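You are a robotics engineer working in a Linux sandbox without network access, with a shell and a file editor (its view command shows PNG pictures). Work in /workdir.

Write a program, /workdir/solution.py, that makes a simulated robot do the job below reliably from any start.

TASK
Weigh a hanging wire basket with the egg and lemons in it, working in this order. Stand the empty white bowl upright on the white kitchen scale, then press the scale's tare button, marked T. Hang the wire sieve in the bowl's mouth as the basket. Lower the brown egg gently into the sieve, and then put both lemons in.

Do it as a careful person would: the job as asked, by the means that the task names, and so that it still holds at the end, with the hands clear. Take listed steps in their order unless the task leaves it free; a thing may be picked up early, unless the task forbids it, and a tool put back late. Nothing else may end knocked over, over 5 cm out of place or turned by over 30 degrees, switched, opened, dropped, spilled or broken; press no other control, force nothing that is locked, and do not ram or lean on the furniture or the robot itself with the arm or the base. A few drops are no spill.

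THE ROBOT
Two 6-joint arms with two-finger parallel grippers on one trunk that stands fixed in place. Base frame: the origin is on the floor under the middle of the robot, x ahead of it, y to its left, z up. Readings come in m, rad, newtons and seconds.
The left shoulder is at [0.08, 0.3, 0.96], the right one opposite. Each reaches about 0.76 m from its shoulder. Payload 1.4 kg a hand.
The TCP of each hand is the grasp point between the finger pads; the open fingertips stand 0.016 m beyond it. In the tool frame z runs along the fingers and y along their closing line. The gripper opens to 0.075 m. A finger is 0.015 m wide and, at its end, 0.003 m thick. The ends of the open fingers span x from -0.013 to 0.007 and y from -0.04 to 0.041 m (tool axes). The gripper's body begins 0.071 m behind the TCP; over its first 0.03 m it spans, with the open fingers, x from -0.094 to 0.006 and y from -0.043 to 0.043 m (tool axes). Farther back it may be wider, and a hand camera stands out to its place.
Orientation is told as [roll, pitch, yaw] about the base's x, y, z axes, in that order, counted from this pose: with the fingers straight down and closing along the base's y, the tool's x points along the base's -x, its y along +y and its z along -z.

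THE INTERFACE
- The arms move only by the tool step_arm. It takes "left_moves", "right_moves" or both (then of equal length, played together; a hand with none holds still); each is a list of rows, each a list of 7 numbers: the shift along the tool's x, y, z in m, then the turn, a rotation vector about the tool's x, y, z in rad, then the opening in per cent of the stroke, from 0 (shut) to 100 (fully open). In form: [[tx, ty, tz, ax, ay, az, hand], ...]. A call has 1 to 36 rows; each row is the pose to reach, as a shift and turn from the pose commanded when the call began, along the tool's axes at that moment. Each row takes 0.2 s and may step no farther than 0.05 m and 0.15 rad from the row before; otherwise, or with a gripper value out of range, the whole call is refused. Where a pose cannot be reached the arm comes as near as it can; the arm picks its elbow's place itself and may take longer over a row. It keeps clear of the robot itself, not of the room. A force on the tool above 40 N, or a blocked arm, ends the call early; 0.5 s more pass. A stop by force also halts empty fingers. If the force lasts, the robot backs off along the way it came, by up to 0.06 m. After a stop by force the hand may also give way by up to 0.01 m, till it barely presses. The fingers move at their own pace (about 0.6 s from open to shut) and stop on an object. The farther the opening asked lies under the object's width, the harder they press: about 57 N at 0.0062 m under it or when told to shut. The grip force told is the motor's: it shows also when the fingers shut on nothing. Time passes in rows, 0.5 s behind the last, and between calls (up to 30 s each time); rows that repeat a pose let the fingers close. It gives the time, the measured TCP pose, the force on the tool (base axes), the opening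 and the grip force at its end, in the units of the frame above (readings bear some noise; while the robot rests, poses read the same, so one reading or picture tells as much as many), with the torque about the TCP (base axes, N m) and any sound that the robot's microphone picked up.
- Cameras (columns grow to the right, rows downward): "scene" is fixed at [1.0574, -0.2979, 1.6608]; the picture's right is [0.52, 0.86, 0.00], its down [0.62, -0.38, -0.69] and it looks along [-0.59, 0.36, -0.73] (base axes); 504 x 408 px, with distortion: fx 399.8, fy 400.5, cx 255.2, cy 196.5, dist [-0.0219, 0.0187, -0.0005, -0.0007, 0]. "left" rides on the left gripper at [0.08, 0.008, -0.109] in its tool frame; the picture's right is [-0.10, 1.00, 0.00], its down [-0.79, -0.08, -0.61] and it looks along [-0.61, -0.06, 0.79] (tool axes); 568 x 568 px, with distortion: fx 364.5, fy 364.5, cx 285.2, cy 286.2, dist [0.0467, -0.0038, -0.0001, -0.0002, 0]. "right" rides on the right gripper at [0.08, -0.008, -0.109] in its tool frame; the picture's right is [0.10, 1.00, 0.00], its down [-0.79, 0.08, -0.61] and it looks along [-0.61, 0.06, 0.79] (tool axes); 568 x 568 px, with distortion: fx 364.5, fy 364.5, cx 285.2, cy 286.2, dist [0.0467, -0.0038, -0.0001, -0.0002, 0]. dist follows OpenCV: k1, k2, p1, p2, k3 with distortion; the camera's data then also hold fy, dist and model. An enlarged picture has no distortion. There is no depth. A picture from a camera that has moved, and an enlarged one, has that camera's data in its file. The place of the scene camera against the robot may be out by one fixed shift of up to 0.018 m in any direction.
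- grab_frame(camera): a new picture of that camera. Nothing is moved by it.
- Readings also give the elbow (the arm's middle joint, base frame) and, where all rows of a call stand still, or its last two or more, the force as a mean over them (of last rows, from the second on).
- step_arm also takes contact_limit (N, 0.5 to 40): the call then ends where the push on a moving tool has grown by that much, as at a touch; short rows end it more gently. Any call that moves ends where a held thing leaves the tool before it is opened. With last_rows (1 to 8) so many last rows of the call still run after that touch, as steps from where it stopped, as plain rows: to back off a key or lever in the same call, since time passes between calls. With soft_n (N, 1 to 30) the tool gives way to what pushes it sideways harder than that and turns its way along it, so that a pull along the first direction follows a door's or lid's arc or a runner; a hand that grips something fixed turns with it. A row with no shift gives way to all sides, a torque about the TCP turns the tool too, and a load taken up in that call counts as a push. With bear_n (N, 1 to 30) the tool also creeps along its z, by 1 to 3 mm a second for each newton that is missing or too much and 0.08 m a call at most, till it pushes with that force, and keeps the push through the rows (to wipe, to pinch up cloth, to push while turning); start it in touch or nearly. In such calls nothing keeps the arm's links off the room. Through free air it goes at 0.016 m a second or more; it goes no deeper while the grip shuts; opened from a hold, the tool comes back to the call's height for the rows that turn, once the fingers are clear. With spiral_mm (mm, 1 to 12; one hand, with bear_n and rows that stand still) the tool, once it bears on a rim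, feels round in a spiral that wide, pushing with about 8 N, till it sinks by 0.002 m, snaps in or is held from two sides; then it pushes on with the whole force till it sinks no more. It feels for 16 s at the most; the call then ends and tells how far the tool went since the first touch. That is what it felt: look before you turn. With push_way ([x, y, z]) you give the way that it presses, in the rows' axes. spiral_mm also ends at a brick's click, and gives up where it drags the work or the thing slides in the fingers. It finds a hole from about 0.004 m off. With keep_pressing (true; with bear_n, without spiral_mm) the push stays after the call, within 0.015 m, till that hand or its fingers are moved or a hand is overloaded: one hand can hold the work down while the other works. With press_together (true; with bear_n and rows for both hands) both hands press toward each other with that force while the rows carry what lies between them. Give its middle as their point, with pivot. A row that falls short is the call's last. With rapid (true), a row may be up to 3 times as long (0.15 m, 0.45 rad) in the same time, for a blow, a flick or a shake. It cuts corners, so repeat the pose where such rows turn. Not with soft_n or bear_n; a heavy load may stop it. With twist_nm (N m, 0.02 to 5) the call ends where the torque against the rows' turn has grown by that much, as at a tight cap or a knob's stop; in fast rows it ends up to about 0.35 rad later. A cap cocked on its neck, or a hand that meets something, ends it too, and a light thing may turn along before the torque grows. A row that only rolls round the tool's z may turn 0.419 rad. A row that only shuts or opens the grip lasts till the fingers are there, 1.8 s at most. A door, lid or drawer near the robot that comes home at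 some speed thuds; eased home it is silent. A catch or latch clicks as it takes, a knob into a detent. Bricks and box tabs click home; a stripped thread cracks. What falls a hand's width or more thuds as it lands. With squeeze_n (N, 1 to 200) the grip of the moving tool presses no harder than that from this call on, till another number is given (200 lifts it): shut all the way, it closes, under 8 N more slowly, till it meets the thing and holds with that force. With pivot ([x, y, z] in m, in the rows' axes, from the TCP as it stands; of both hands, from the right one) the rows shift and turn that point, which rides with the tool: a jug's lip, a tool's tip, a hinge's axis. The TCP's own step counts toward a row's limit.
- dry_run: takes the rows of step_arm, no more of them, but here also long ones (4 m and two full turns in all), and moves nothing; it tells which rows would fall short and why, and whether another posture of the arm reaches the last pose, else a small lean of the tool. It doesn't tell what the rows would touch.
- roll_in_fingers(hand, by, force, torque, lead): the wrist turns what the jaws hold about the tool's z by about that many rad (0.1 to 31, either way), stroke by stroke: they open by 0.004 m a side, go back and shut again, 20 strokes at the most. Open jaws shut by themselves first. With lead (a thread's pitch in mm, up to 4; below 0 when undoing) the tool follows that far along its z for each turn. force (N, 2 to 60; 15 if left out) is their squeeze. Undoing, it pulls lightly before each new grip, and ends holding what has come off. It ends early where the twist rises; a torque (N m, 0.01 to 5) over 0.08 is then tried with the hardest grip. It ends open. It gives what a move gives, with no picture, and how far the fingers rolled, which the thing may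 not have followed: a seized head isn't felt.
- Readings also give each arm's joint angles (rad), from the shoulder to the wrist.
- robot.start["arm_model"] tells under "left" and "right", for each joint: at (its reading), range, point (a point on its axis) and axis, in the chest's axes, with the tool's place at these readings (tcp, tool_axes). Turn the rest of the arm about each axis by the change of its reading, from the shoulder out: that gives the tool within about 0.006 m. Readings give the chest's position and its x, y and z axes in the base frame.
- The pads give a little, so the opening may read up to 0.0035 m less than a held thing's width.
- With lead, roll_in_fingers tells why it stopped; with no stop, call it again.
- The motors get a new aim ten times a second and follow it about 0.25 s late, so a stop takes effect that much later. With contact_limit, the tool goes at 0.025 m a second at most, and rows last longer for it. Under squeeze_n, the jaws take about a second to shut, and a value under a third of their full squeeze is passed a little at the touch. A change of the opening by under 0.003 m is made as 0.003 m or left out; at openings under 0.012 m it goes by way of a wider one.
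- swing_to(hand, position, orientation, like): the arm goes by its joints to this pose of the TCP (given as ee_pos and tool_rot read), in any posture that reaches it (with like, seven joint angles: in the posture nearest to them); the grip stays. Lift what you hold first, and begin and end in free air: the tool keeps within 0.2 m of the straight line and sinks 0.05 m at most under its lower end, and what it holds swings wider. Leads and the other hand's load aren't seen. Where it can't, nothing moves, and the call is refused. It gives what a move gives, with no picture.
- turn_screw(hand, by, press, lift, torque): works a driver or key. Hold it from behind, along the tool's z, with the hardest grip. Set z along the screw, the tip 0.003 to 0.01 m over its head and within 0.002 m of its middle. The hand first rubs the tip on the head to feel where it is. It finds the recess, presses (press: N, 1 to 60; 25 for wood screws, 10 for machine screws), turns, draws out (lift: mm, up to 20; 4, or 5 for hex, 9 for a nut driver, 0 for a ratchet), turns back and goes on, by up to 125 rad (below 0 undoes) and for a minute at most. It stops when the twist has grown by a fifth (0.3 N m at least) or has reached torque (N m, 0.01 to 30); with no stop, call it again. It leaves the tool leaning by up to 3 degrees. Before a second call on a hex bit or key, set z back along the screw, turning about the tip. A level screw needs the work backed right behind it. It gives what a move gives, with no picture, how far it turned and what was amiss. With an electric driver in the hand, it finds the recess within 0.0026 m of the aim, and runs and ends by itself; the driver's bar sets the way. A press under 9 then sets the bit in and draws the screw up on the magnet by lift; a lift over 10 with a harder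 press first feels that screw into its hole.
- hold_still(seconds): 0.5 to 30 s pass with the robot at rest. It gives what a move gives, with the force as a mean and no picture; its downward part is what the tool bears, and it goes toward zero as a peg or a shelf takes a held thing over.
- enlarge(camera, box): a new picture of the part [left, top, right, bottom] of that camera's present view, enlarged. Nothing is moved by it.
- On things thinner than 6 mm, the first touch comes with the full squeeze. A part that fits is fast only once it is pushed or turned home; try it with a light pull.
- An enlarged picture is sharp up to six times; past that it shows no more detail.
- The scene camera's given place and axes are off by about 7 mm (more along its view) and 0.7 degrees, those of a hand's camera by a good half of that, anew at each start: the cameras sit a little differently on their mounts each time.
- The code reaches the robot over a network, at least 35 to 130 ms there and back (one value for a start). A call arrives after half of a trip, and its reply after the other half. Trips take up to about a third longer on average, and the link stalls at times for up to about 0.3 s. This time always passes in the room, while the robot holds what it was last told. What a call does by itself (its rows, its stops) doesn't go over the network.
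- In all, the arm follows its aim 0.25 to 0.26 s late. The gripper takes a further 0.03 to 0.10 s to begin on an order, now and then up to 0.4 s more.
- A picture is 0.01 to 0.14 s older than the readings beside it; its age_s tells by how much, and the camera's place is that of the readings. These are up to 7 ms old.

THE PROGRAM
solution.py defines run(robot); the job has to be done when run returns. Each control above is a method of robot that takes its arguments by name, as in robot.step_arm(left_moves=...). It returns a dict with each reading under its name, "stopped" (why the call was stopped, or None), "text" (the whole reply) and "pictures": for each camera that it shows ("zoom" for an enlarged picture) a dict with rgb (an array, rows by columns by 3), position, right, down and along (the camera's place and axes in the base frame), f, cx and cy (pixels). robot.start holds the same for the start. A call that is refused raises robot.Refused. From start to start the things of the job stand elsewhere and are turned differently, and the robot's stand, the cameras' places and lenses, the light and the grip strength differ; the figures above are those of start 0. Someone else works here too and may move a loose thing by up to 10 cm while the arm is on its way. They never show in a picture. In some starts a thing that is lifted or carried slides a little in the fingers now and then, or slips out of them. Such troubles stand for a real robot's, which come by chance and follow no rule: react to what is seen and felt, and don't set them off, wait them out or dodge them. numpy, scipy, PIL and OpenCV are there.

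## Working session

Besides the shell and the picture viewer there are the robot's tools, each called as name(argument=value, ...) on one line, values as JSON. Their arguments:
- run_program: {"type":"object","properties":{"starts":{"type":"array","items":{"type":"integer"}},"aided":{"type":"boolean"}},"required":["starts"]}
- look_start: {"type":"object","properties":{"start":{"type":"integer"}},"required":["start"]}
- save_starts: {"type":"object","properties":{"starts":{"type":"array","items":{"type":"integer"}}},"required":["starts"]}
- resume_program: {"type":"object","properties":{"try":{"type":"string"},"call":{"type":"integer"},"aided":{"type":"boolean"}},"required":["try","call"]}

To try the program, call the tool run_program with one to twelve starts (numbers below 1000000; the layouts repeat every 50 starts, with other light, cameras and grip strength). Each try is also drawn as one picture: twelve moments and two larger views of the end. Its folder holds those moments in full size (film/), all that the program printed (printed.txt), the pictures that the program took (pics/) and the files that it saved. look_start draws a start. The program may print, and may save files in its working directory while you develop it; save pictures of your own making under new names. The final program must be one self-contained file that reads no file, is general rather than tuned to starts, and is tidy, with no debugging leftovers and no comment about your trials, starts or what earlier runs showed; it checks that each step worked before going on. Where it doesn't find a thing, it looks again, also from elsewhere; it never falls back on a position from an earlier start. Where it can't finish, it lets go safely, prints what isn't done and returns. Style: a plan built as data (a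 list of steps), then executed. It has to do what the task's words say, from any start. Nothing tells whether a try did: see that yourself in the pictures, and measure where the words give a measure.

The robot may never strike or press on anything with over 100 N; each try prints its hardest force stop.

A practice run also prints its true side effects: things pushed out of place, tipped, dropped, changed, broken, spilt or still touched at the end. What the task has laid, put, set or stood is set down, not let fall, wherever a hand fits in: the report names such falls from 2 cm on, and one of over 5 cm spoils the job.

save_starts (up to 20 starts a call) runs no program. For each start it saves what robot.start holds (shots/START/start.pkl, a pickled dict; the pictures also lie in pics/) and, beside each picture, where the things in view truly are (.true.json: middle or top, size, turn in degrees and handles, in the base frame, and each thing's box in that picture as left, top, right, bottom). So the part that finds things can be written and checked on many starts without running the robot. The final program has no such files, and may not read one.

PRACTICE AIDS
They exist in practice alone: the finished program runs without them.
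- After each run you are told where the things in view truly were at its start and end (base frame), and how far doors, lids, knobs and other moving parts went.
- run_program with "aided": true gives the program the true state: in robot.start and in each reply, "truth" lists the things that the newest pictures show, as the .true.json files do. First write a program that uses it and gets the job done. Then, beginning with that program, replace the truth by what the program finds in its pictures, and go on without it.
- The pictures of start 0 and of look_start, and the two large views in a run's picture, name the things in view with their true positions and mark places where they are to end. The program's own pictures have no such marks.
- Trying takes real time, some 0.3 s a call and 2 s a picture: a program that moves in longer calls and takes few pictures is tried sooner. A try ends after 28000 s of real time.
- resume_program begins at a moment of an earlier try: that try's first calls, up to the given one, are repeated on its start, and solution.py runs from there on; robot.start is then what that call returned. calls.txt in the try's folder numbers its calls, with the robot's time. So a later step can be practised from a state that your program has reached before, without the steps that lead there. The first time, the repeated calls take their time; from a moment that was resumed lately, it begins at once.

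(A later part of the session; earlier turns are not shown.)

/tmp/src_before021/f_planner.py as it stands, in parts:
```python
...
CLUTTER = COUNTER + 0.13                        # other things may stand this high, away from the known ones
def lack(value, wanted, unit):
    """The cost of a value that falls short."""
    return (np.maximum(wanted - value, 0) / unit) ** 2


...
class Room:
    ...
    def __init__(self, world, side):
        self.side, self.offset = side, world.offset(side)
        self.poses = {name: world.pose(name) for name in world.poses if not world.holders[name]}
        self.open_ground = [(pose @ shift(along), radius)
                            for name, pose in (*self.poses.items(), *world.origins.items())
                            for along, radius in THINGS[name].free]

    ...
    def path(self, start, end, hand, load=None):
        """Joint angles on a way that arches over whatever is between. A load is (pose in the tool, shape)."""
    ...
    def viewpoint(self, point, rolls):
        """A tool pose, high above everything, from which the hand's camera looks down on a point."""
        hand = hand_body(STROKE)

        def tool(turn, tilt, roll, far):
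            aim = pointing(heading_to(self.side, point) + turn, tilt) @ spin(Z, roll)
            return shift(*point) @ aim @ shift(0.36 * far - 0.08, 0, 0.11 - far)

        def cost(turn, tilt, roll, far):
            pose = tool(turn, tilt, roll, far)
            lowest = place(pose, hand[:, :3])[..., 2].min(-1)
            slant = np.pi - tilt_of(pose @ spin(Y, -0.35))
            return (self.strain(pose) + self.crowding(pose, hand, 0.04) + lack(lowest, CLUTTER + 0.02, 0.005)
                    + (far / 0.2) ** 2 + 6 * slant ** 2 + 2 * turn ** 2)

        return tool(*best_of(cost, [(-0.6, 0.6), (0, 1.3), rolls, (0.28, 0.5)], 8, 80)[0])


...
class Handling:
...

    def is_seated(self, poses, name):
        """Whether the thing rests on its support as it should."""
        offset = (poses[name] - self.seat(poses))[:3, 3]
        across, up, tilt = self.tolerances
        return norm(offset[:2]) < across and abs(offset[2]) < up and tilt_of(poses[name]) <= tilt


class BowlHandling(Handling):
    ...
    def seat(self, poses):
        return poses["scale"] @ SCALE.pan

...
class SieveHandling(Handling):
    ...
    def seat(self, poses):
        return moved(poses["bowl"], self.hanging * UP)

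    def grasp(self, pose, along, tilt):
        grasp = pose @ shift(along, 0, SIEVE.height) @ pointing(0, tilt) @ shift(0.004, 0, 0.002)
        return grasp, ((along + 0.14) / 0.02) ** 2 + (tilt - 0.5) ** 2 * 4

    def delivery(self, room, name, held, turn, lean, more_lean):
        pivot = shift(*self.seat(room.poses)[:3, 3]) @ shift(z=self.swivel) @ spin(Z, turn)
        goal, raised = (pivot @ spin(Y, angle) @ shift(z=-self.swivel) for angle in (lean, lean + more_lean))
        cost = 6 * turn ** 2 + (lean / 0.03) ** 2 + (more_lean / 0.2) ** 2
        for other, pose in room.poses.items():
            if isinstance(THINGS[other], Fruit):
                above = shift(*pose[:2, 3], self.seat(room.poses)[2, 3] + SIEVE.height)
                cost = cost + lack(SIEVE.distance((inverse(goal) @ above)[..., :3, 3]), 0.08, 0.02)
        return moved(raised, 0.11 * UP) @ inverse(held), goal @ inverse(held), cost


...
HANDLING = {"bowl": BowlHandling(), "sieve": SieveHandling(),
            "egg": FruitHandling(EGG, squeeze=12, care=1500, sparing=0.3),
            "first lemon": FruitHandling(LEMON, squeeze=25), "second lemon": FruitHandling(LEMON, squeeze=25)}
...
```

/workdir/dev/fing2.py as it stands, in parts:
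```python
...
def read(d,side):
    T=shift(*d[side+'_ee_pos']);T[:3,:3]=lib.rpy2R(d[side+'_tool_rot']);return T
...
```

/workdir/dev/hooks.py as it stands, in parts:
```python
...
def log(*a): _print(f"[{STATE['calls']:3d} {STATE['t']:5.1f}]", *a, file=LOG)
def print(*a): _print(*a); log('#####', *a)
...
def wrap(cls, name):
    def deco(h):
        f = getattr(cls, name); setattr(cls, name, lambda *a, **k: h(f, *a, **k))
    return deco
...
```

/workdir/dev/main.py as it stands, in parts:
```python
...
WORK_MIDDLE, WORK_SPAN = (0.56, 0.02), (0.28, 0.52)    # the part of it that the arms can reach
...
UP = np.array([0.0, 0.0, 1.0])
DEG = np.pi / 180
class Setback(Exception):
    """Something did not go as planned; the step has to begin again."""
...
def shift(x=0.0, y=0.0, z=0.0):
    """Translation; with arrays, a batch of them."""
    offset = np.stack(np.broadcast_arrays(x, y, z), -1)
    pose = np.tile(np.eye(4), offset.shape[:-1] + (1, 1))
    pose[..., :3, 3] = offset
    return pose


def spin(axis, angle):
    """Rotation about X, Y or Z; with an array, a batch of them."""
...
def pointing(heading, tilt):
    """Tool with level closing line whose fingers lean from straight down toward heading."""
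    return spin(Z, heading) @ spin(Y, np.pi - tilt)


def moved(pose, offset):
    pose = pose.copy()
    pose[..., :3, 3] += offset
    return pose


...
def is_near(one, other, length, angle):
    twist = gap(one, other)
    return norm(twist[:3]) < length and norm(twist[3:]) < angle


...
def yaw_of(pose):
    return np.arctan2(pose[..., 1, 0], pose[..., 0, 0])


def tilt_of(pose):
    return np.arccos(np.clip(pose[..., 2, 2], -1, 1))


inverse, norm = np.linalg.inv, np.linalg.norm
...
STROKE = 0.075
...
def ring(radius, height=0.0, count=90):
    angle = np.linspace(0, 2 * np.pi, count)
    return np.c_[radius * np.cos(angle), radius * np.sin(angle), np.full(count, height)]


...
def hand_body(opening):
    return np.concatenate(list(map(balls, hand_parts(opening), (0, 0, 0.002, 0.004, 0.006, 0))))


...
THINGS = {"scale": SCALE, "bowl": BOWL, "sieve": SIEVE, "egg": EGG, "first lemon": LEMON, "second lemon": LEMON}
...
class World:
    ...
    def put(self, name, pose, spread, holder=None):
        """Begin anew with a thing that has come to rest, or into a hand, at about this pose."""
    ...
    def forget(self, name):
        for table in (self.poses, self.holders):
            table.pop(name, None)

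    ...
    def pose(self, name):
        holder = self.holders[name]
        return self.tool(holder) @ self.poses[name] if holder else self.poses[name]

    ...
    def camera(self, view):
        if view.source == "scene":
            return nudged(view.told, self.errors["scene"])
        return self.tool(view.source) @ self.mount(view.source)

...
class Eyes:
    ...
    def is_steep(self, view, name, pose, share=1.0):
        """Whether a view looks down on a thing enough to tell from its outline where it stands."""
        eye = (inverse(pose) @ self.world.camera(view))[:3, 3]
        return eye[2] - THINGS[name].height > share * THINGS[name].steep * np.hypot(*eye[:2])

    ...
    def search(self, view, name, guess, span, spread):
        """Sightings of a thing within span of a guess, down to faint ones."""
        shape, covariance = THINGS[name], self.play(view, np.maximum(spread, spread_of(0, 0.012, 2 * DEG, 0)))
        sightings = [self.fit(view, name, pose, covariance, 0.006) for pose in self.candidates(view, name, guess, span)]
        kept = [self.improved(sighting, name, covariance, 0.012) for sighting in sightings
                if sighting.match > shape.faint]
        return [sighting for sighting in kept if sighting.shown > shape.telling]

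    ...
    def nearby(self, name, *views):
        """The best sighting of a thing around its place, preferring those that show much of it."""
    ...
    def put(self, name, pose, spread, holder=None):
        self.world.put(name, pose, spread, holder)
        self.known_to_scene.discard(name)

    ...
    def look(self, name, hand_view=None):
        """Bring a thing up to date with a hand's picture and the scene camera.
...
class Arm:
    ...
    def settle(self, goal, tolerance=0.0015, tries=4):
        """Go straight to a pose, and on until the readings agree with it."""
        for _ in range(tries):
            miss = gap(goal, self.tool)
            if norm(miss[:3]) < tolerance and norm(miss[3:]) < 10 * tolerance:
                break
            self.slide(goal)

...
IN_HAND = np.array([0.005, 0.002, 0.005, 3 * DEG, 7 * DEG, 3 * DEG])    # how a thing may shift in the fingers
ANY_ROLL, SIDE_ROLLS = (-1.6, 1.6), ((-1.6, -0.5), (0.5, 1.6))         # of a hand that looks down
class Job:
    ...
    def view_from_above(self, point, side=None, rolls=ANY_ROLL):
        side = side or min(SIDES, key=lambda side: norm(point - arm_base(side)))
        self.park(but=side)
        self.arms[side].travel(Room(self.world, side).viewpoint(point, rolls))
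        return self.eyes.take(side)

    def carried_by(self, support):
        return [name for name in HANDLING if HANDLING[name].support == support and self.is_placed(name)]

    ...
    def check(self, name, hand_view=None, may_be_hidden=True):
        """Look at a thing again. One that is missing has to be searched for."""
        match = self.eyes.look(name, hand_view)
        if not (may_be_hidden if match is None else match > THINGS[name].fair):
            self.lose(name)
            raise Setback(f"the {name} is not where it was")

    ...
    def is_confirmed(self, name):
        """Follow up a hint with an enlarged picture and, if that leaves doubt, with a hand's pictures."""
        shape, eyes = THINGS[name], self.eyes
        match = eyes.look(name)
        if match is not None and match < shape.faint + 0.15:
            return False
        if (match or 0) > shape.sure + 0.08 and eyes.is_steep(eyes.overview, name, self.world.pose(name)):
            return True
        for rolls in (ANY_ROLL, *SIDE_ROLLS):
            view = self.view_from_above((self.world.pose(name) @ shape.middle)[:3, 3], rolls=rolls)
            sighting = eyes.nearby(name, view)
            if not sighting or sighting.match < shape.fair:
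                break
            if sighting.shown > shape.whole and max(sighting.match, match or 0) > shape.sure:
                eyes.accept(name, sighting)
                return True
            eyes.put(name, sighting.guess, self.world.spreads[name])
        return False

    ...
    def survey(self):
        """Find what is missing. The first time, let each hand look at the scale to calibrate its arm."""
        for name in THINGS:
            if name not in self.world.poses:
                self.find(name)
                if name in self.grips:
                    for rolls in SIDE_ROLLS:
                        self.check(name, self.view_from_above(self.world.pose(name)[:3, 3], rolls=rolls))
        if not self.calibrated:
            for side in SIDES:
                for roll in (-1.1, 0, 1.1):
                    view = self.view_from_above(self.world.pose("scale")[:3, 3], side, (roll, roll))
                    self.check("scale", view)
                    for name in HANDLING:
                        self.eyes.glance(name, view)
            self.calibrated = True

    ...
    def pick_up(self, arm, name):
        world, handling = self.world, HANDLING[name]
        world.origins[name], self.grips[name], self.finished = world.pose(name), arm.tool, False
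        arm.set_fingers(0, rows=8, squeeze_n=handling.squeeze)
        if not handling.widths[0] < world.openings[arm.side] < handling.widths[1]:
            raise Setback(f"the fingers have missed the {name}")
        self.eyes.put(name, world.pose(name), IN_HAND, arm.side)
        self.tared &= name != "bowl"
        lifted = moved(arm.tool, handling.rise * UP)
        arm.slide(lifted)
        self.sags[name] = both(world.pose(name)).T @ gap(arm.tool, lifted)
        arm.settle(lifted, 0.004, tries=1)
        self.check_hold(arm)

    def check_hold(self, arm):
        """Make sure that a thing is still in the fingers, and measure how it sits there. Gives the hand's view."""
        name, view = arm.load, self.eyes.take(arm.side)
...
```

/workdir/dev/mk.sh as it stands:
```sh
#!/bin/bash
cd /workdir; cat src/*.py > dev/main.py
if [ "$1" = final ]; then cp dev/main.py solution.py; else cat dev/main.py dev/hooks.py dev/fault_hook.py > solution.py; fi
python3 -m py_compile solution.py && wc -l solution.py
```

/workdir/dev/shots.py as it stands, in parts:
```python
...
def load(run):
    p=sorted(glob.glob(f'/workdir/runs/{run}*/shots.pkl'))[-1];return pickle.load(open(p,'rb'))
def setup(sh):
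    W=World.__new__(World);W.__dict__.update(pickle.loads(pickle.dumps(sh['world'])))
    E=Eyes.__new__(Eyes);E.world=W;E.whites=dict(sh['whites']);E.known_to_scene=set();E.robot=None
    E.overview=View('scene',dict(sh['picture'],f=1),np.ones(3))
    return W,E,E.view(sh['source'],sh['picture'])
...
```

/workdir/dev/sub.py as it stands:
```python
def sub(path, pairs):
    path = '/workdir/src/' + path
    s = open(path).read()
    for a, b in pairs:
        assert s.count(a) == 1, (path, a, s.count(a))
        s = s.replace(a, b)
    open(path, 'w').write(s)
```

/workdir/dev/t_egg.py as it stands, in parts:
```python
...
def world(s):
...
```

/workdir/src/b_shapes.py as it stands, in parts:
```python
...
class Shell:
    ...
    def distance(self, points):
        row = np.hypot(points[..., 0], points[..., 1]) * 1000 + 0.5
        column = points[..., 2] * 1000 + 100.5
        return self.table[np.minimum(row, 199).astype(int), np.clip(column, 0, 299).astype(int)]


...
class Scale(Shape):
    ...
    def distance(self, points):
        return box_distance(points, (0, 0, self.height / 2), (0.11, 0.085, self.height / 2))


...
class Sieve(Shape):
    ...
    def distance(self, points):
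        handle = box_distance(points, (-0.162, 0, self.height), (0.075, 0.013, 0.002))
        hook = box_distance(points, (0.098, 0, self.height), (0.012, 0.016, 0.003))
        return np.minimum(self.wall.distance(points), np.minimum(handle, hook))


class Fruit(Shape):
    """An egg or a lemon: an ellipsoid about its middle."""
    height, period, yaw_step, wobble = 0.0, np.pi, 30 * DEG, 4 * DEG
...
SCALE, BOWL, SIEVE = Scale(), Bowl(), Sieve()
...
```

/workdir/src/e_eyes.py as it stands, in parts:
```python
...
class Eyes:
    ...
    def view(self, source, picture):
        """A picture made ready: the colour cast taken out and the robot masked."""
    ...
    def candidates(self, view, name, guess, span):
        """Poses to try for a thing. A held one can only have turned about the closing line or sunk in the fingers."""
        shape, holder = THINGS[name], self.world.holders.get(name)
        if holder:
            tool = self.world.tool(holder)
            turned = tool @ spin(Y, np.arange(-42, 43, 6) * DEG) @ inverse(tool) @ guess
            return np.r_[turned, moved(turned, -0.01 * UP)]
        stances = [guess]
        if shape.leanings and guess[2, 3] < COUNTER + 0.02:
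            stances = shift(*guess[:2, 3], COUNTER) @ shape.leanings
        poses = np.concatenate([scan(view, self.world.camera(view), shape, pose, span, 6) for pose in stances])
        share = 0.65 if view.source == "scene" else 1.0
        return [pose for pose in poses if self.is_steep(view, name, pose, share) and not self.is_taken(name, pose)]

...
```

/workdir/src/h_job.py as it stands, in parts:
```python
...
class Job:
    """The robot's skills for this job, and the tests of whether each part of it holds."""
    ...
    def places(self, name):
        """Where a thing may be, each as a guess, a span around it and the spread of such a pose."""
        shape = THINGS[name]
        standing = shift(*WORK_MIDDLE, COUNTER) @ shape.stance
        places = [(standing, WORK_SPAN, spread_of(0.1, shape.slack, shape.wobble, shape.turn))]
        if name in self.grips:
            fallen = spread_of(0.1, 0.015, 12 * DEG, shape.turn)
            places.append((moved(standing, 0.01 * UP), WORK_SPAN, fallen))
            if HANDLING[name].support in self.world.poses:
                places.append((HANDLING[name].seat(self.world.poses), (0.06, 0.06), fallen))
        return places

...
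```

View /workdir/view/a.png

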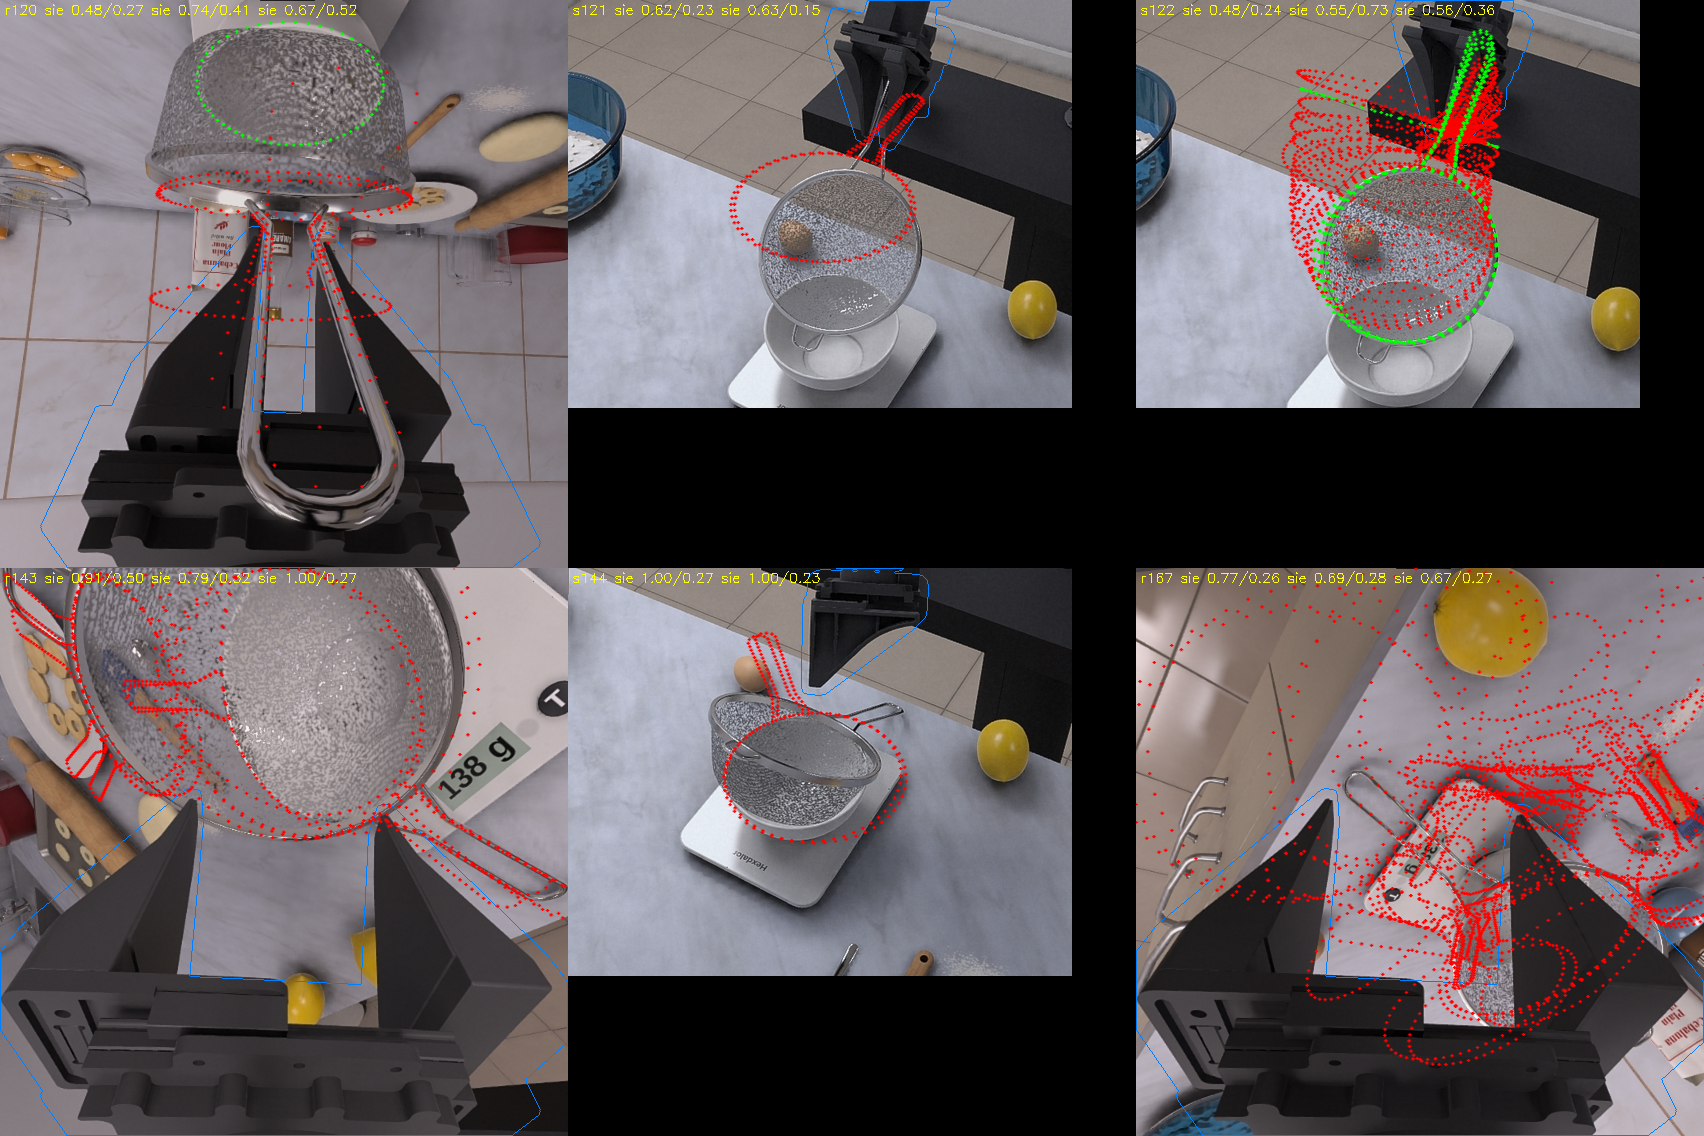

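```bash
cd /workdir && cat > /tmp/t3.py <<'EOF'
import re,glob,numpy as np
from scipy.spatial.transform import Rotation as R
np.set_printoptions(suppress=True,precision=1,linewidth=200)
for f in sorted(glob.glob('/workdir/runs/0[12]*_start*/log.txt')):
    L=open(f).read().split('\n'); out={}
    for l in L:
        m=re.search(r'look (sieve|bowl|egg|first lemon|second lemon) .* held \[([^]]*)\] \[([^]]*)\]',l)
        if m:
            p=np.array(m[2].split(),float);r=R.from_rotvec(np.radians(np.array(m[3].split(),float)))
            out.setdefault(m[1],[]).append((p,r))
    for n,v in out.items():
        if n=='sieve':
            t=[np.r_[r.inv().apply(-p)-(0,0,81.5),np.degrees((r*v[0][1].inv()).magnitude())] for p,r in v]
            if max(x[3] for x in t)>3: print(f.split('/')[3],n,*t)
        elif n!='bowl':
            if max(np.linalg.norm(p-v[0][0]) for p,r in v)>5: print(f.split('/')[3],n,*[p for p,r in v])
        else:
            t=[np.r_[r.inv().apply(-p),np.degrees((r*v[0][1].inv()).magnitude())] for p,r in v]
            if max(abs(x[2]-t[0][2]) for x in t)>3.5: print(f.split('/')[3],n,*t)
EOF
python3 /tmp/t3.py; grep -l "left the tool;" runs/0[12]*/log.txt; grep -B4 -A2 "left the tool;" runs/016_start101/log.txt | sed -e 's/\[s[0-9].*\] at/ at/' | cut -c1-200 | head -12
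```

```text
013_start11 sieve [-147.1   -0.4   -7.8    0. ] [-147.1   -0.4   -7.8    0. ] [-147.4    0.4   -8.7    7.1]
013_start16 second lemon [-5.9  0.8 -4.9] [-6.2  0.8 -4.5] [-3.2  1.  -0.5]
014_start18 first lemon [-4.5  0.1 -4.6] [-4.1 -0.1 -0.6] [-2.9 -0.2  0.7]
014_start19 bowl [-68.8   3.9  52.1   0. ] [-68.    2.1  46.9  20.4] [-68.9   3.6  48.9  21.6] [-69.1   3.6  49.5  22. ]
014_start50 bowl [-66.9 -18.1  58.6   0. ] [-66.2 -19.   53.    8.1] [-66.6 -19.8  51.3   8.4] [-66.4 -20.2  51.5   8.4]
014_start51 sieve [-145.1   -0.9   -4.5    0. ] [-144.9   -0.1   -4.8   17.6] [-145.1    0.1   -5.6   17.7] [-143.6   -0.    -5.2   17.7]
015_start104 bowl [-17.8  67.5  54.4   0. ] [-18.1  67.3  61.6   7.3] [-17.8  67.4  62.2   7.3]
015_start104 first lemon [-6.   0.9 -4.3] [-1.2 -1.4  6.1] [-2.2 -1.3  8.5] [-3.4 -1.3  7. ]
015_start17 sieve [-147.6   -1.1   -7.8    0. ] [-142.     0.3   -1.2    9.6] [-145.4    0.7   -0.     9.6] [-144.2    0.5    0.1    9.8]
016_start101 sieve [-147.7   -0.3   -3.7    0. ] [-142.9    0.3   -7.6    6.8] [-144.7    0.3   -4.9    7.5] [-144.7    0.8   -4.8    8.1]
016_start105 bowl [-10.7  68.4  56.3   0. ] [-10.5  69.3  63.5   5.5] [-10.2  68.7  61.5   6. ]
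016_start105 sieve [-144.9   -0.9   -3.1    0. ] [-147.6   -1.5   -2.8    0.1] [-146.    -2.3   -3.7    4.6]
016_start115 sieve [-144.3   -0.9   -0.8    0. ] [-145.9   -0.5   -2.4    3.6] [-146.4   -0.5   -2.7    3.8]
018_start101 bowl [-67.9 -16.8  53.6   0. ] [-67.  -19.9  51.3   0.9] [-66.7 -20.   49.9   1.2]
018_start101 sieve [-145.7    0.4   -3.7    0. ] [-148.     0.4   -4.     5. ] [-147.7    0.1   -4.1    5.1]
018_start205 sieve [-145.6   -1.    -3.6    0. ] [-145.3   -1.6   -4.1    4.7] [-145.5   -2.2   -4.1    4.7]
018_start218 bowl [-65.4 -22.5  52.6   0. ] [-65.7 -22.7  53.8   1.7] [-66.7 -22.9  56.3   2.2]
020_start209 bowl [-69.3  -6.3  50.9   0. ] [-70.4  -9.2  64.5   3.9] [-70.2  -7.   66.4   4. ]
021_start209 bowl [-69.3  -6.2  52.9   0. ] [-69.6  -8.5  56.6   1.5] [-67.8  -7.1  56.5   1.7]
021_start209 sieve [-146.6    0.7   -3.2    0. ] [-146.6    0.7   -3.2    0. ] [-145.     1.6   -0.5   16. ]
021_start252 sieve [-143.3   -0.4   -2.1    0. ] [-142.8   -0.9   -2.1    3.4] [-142.    -1.1   -2.4    3.7]
021_start254 sieve [-139.9   -2.1    5.9    0. ] [-139.3   -2.     4.8   36.8]
021_start256 bowl [-69.6   3.   52.2   0. ] [-69.7   3.3  51.4   0.9] [-69.5   3.   51.5   0.6] [-39.2 -57.3  54.9  55.9] [-40.2 -56.6  55.6  56.2] [-40.4 -56.4  55.8  56.3]
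runs/016_start101/log.txt
runs/021_start254/log.txt
[123 349.2]   slide right by [ 0.  0. 30.] 0deg -> off [ -7.4  -1.8 -19.2] 3.5 F [-3.5 -0.9 -4.9] w 25.4 g 52.7
[124 350.4]   slide right by [ 7.4  1.8 19.2] 3deg -> off [-2.8  0.2 -4.3] 1.1 F [-0.1  0.8 -2.9] w 25.4 g 52.8
[127 350.4] look sieve 0.94  at [ 618.8 -180.2  923.3] yaw 1 tilt 5.1 err [4.8 6.6 2.1] held [-57.7   0.6 156.6] [  -0.2 -138.    -0. ]
[127 350.4] plan delivery sieve 0.1 tilt 42 rel [ 0.1  0.  36. ]
[128 358.1]    !! stopped in row 5 (right hand): the held thing left the tool; the commanded pose is now the measured one [('stopped in row 5 (right hand)', 'the held thing left the tool; the commande
[128 358.1] ##### setback: the right arm stopped: stopped in row 5 (right hand): the held thing left the tool; the commanded pose is now the measured one
[128 358.1] ##### bring the empty hands above the things
[129 359.9]   fingers right 20 F [0.3 0.6 0.3] w 20.0 g 0.0 moved [-0.  -0.2 -0.1]
```

```bash
cd /workdir && cat > /tmp/e.py <<'EOF'
exec(open('/workdir/dev/sub.py').read())
sub('b_shapes.py', [
("""        return np.minimum(self.wall.distance(points), np.minimum(handle, hook))
""", """        return np.minimum(self.wall.distance(points), np.minimum(handle, hook))

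    def colour_fits(self, colour):
        return colour[2] - colour[0] < 0.2
"""),
])
sub('e_eyes.py', [
("""        share = 0.65 if view.source == "scene" else 1.0
""", """        poses = poses[(np.abs(poses[:, :2, 3] - WORK_MIDDLE) < np.add(WORK_SPAN, 0.03)).all(1)]
        share = 0.65 if view.source == "scene" else 1.0
"""),
])
sub('f_planner.py', [
("""        self.poses = {name: world.pose(name) for name in world.poses if not world.holders[name]}
""", """        self.poses = {name: world.pose(name) for name in world.poses if not world.holders[name]}
        self.has_strays = bool(world.origins.keys() - world.poses.keys())       # these may lie on top of others
"""),
("""        hand = hand_body(STROKE)

        def tool(turn, tilt, roll, far):""", """        hand, height = hand_body(STROKE), CLUTTER + (0.07 if self.has_strays else 0.02)

        def tool(turn, tilt, roll, far):"""),
("""lack(lowest, CLUTTER + 0.02, 0.005)""", """lack(lowest, height, 0.005)"""),
("""    def is_seated(self, poses, name):""", """    def landings(self, poses):
        \"\"\"How the thing may lie if it has fallen onto its support.\"\"\"
        return [self.seat(poses)]

    def is_seated(self, poses, name):"""),
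("""    def grasp(self, pose, along, tilt):
        grasp = pose @ shift(along, 0, SIEVE.height) @ pointing(0, tilt) @ shift(0.004, 0, 0.002)
""", """    def swivelled(self, poses, turn):
        return shift(*self.seat(poses)[:3, 3] + self.swivel * UP) @ turn @ shift(z=-self.swivel)

    def landings(self, poses):
        tips = np.r_[[(0, 0, 0)], ring(15 * DEG, count=7)[:-1], ring(29 * DEG, count=13)[:-1]]
        return self.swivelled(poses, spin(Y, tips[:, 0]) @ spin(X, tips[:, 1]))

    def grasp(self, pose, along, tilt):
        grasp = pose @ shift(along, 0, SIEVE.height) @ pointing(0, tilt) @ shift(0.005, 0, 0.007)
"""),
("""        pivot = shift(*self.seat(room.poses)[:3, 3]) @ shift(z=self.swivel) @ spin(Z, turn)
        goal, raised = (pivot @ spin(Y, angle) @ shift(z=-self.swivel) for angle in (lean, lean + more_lean))
""", """        goal, raised = (self.swivelled(room.poses, spin(Z, turn) @ spin(Y, angle)) for angle in (lean, lean + more_lean))
"""),
])
sub('h_job.py', [
("""                places.append((HANDLING[name].seat(self.world.poses), (0.06, 0.06), fallen))
""", """                places += [(pose, (0.07, 0.07), fallen) for pose in HANDLING[name].landings(self.world.poses)]
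"""),
])
EOF
python3 /tmp/e.py && dev/mk.sh && cd dev && cat > /tmp/t4.py <<'EOF'
import sys; sys.path.insert(0,'/workdir/dev')
from shots import *
import time
for a in sys.argv[1:]:
    run,cs=a.split(':'); S={s['call']:s for s in load(run)}
    for c in map(int,cs.split(',')):
        W,E,v=setup(S[c]); W.forget('sieve'); J=Job.__new__(Job); J.world=W; J.eyes=E; J.grips={'sieve':0}; t=time.time()
        ss=[s for g,span,sp in J.places('sieve') for s in E.search(v,'sieve',g,span,sp)]
        print(run,c,v.source,f'{time.time()-t:.1f}s',len(ss))
        for f in sorted(ss,key=lambda s:-s.match)[:5]:
            q=W.camera(v)@f.relative
            print(f'    {q[:3,3]*1e3} {np.degrees([yaw_of(q),tilt_of(q)])} up {q[:3,2]*10} {f.shown:.2f}/{f.match:.2f} guess {f.guess[:3,3]*1e3} {np.degrees([yaw_of(f.guess),tilt_of(f.guess)])}')
EOF
python3 /tmp/t4.py 021_start254:128,138,145,167;  python3 /tmp/t2.py 021_start254:130,132,134,155,157,159,161,163,183 020_start252:23,27,47 020_start209:19
```

```text
1891 solution.py
021_start254 128 scene 51.7s 75
    [663.6 -87.4 968. ] [-4.5 33.3] up [-5.5 -0.5  8.4] 1.00/0.77 guess [664.5 -87.9 963.6] [-2.5 29. ]
    [ 652.6 -113.3  963.6] [-10.8  32. ] up [-5.1  1.4  8.5] 1.00/0.75 guess [ 652.5 -109.9  963.6] [-12.5  29. ]
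    [659.3 -89.4 962.1] [38.7 33.8] up [-5.5 -0.5  8.3] 0.98/0.67 guess [659.2 -90.  963.5] [37.5 28.8]
    [ 604.8 -498.6  899.6] [96.3 13.1] up [-0.4 -2.2  9.7] 1.00/0.64 guess [ 602. -498.  904.] [95. 14.]
    [665.4 -78.4 955.5] [40.3 17.3] up [-2.9  0.8  9.5] 1.00/0.61 guess [662.8 -80.1 957.1] [40. 15.]
021_start254 138 scene 49.5s 56
    [ 652.6 -110.4  964.7] [-11.7  31.3] up [-5.   1.2  8.5] 1.00/0.73 guess [ 652.5 -108.   963.6] [-12.5  29. ]
    [664.2 -87.2 969.9] [-4.9 33.1] up [-5.4 -0.4  8.4] 1.00/0.71 guess [668.5 -88.  963.6] [-2.5 29. ]
    [ 640.9 -119.5  949.5] [-13.4  30.6] up [-5.   1.2  8.6] 1.00/0.69 guess [ 640.5 -128.   963.6] [-22.5  29. ]
    [ 648.8 -114.8  959.9] [-17.2  29.2] up [-4.8  0.7  8.7] 1.00/0.65 guess [ 651.2 -120.   963.5] [-27.5  28.8]
    [656.3 -95.7 965.5] [-7.9 27.9] up [-4.4  1.7  8.8] 1.00/0.51 guess [657.2 -96.  963.5] [-2.5 28.8]
021_start254 145 scene 51.1s 57
    [547.3 -98.6 954. ] [91.2 46.9] up [-7.3  0.1  6.8] 0.85/0.85 guess [543.6 -98.9 963.6] [90. 29.]
    [ 653.1 -108.6  968.6] [-8.7 34.4] up [-5.5  1.1  8.3] 1.00/0.79 guess [ 652.5 -108.   963.6] [-12.5  29. ]
    [ 641.1 -119.2  952. ] [-10.2  33.7] up [-5.4  1.3  8.3] 1.00/0.76 guess [ 640.5 -128.   963.6] [-22.5  29. ]
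    [664.  -88.4 970.6] [-5.1 33.2] up [-5.5 -0.3  8.4] 1.00/0.68 guess [664.5 -86.  963.6] [-2.5 29. ]
    [658.6 -90.6 963.3] [39.  32.8] up [-5.4 -0.3  8.4] 1.00/0.59 guess [659.2 -90.  963.5] [37.5 28.8]
021_start254 167 right 56.4s 34
    [ 646.4 -110.3  976.9] [-6.7 37. ] up [-5.3  2.9  8. ] 0.61/0.83 guess [ 638.9 -114.5  963.5] [-7.5 28.8]
    [ 585.7 -107.2  955.3] [-141.5   15.5] up [-0.6  2.6  9.6] 0.40/0.53 guess [ 586.5 -104.3  957.1] [-142.5   15. ]
    [583.9 -79.3 964. ] [-153.    30.5] up [-2.6  4.4  8.6] 0.49/0.52 guess [585.3 -79.6 963.7] [-150.   29.]
    [623.5 -89.3 955.2] [-11.2  14. ] up [-2.4  0.1  9.7] 0.58/0.49 guess [620.  -90.5 957.1] [-10.  15.]
    [496.1 -40.6 907.8] [132.8  15. ] up [ 2.1 -1.5  9.7] 0.59/0.49 guess [498. -40. 904.] [135.  14.]
021_start254 130 scene sieve guess [ 602. -498.  904.] [95. 14.] -> [ 614.1 -493.7  904.4] [93.2 13.9] 1.00/0.61 5.5s
021_start254 132 right sieve guess [ 603.2 -500.8  898.1] [94.4 13.4] -> [ 733.  -481.2  901.4] [81.5  6.3] 0.81/0.38 4.6s
021_start254 134 right sieve guess [ 635.2 -630.8  904. ] [-150.   14.] -> [ 739.2 -499.1  893.1] [91.8 17.8] 0.83/0.38 4.3s
021_start254 155 scene sieve guess [ 508. -472.  900.] [145.    6.5] -> [ 614.  -495.6  903.8] [87.  13.8] 1.00/0.64 5.8s
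021_start254 157 right sieve guess [ 610.7 -504.6  899.7] [88.7 12. ] -> [ 693.5 -511.   904. ] [ 6.5 13.9] 0.75/0.39 4.2s
021_start254 159 right sieve guess [ 538.7 -582.6  900. ] [95.   6.5] -> [ 464.7 -487.8  904.4] [-162.6   21.5] 0.65/0.44 4.3s
021_start254 161 right sieve guess [ 492.7 -642.6  900. ] [-80.    6.5] None 4.4s
021_start254 163 scene sieve guess [ 692. -494.  900.] [-25.    6.5] -> [ 610.1 -492.4  907.6] [94.8 13.6] 1.00/0.61 5.4s
021_start254 183 scene sieve guess [ 600. -500.  904.] [95. 14.] -> [ 612.5 -497.8  903.1] [87.4 13.4] 1.00/0.65 5.8s
020_start252 23 scene sieve guess [ 452. -444.  900.] [150.    6.5] -> [ 411.7 -342.7  910.3] [92.4 22.2] 1.00/0.39 6.1s
020_start252 27 scene sieve guess [ 453.4 -444.5  900. ] [146.5   6.1] -> [ 412.2 -366.1  911.1] [89.5 22.3] 1.00/0.54 6.1s
020_start252 47 scene sieve guess [ 668. -464.  900.] [-32.5   6.5] -> [ 725.8 -419.   903.8] [125.5  13.6] 0.81/0.58 6.3s
020_start209 19 scene sieve guess [ 576. -492.  900.] [97.5  6.5] -> [ 702.6 -436.9  905.9] [-174.7   13. ] 1.00/0.54 6.6s
```

```bash
cd /workdir && cat > /tmp/e.py <<'EOF'
exec(open('/workdir/dev/sub.py').read())
sub('f_planner.py', [
("""        goal, raised = (self.swivelled(room.poses, spin(Z, turn) @ spin(Y, angle)) for angle in (lean, lean + more_lean))
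""", """        goal, raised = (self.swivelled(room.poses, spin(Z, turn) @ spin(Y, lean + more)) for more in (0, more_lean))
"""),
])
sub('h_job.py', [
("""        match = eyes.look(name)
        if match is not None and match < shape.faint + 0.15:
            return False
        if (match or 0) > shape.sure + 0.08 and eyes.is_steep(eyes.overview, name, self.world.pose(name)):
            return True
""", """        match, pose = eyes.look(name), self.world.pose(name)
        if match is not None and match < shape.faint + 0.15:
            return False
        if (match or 0) > shape.sure + 0.08 and eyes.is_steep(eyes.overview, name, pose):
            return True
"""),
("""            if sighting.shown > shape.whole and max(sighting.match, match or 0) > shape.sure:
""", """            seconded = (match or 0) > shape.sure and is_near(sighting.guess, pose, 0.05, np.inf)
            if sighting.shown > shape.whole and (seconded or sighting.match > shape.sure):
"""),
("""        for rolls in (ANY_ROLL, *SIDE_ROLLS):
            view = self.view_from_above((self.world.pose(name) @ shape.middle)[:3, 3], rolls=rolls)
            sighting = eyes.nearby(name, view)
""", """        for rolls in (ANY_ROLL, *SIDE_ROLLS):
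            sighting = eyes.nearby(name, self.view_of(name, rolls))
"""),
("""self.check(name, self.view_from_above(self.world.pose(name)[:3, 3], rolls=rolls))""", """self.check(name, self.view_of(name, rolls))"""),
("""                    view = self.view_from_above(self.world.pose("scale")[:3, 3], side, (roll, roll))
""", """                    view = self.view_of("scale", (roll, roll), side)
"""),
("""    def carried_by(self, support):""", """    def view_of(self, name, rolls, side=None):
        return self.view_from_above((self.world.pose(name) @ THINGS[name].middle)[:3, 3], side, rolls)

    def carried_by(self, support):"""),
("""        self.eyes.put(name, world.pose(name), IN_HAND, arm.side)
        self.tared &= name != "bowl"
        lifted = moved(arm.tool, handling.rise * UP)
""", """        self.eyes.put(name, world.pose(name), IN_HAND, arm.side)
        self.tared &= name != "bowl"
        hold, lifted = inverse(world.poses[name]), moved(arm.tool, handling.rise * UP)
"""),
("""        arm.settle(lifted, 0.004, tries=1)
        self.check_hold(arm)
""", """        arm.settle(lifted, 0.004, tries=1)
        self.check_hold(arm)
        if (inverse(world.poses[name]) - hold)[2, 3] > 0.008:
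            raise Setback(f"the {name} has slid toward the fingertips")
"""),
])
EOF
python3 /tmp/e.py && python3 dev/faults.py 0=sieve:carry:0.7 1=sieve:carry:0.8 2=sieve:carry:0.9 3=sieve:carry:0.6 4=sieve:carry:0.75 5=sieve:carry:1 && dev/mk.sh; awk 'length>120' dev/main.py; cat >> dev/hooks.py <<'EOF'
@wrap(Job, 'pick_up')
def _(f, s, arm, name):
    before = inverse(s.world.pose(name)) @ arm.tool
    try: f(s, arm, name)
    finally:
        if s.world.holders.get(name): log(f'slid {name[:3]}', (inverse(s.world.poses[name]) - before)[:3, 3] * 1e3)
EOF
dev/mk.sh
```

```text
{2.491: ('sieve', 'carry', 0.7), 2.042: ('sieve', 'carry', 0.8), 1.874: ('sieve', 'carry', 0.9), 1.782: ('sieve', 'carry', 0.6), 1.91: ('sieve', 'carry', 0.75), 2.196: ('sieve', 'carry', 1.0)}
1896 solution.py
1902 solution.py
```

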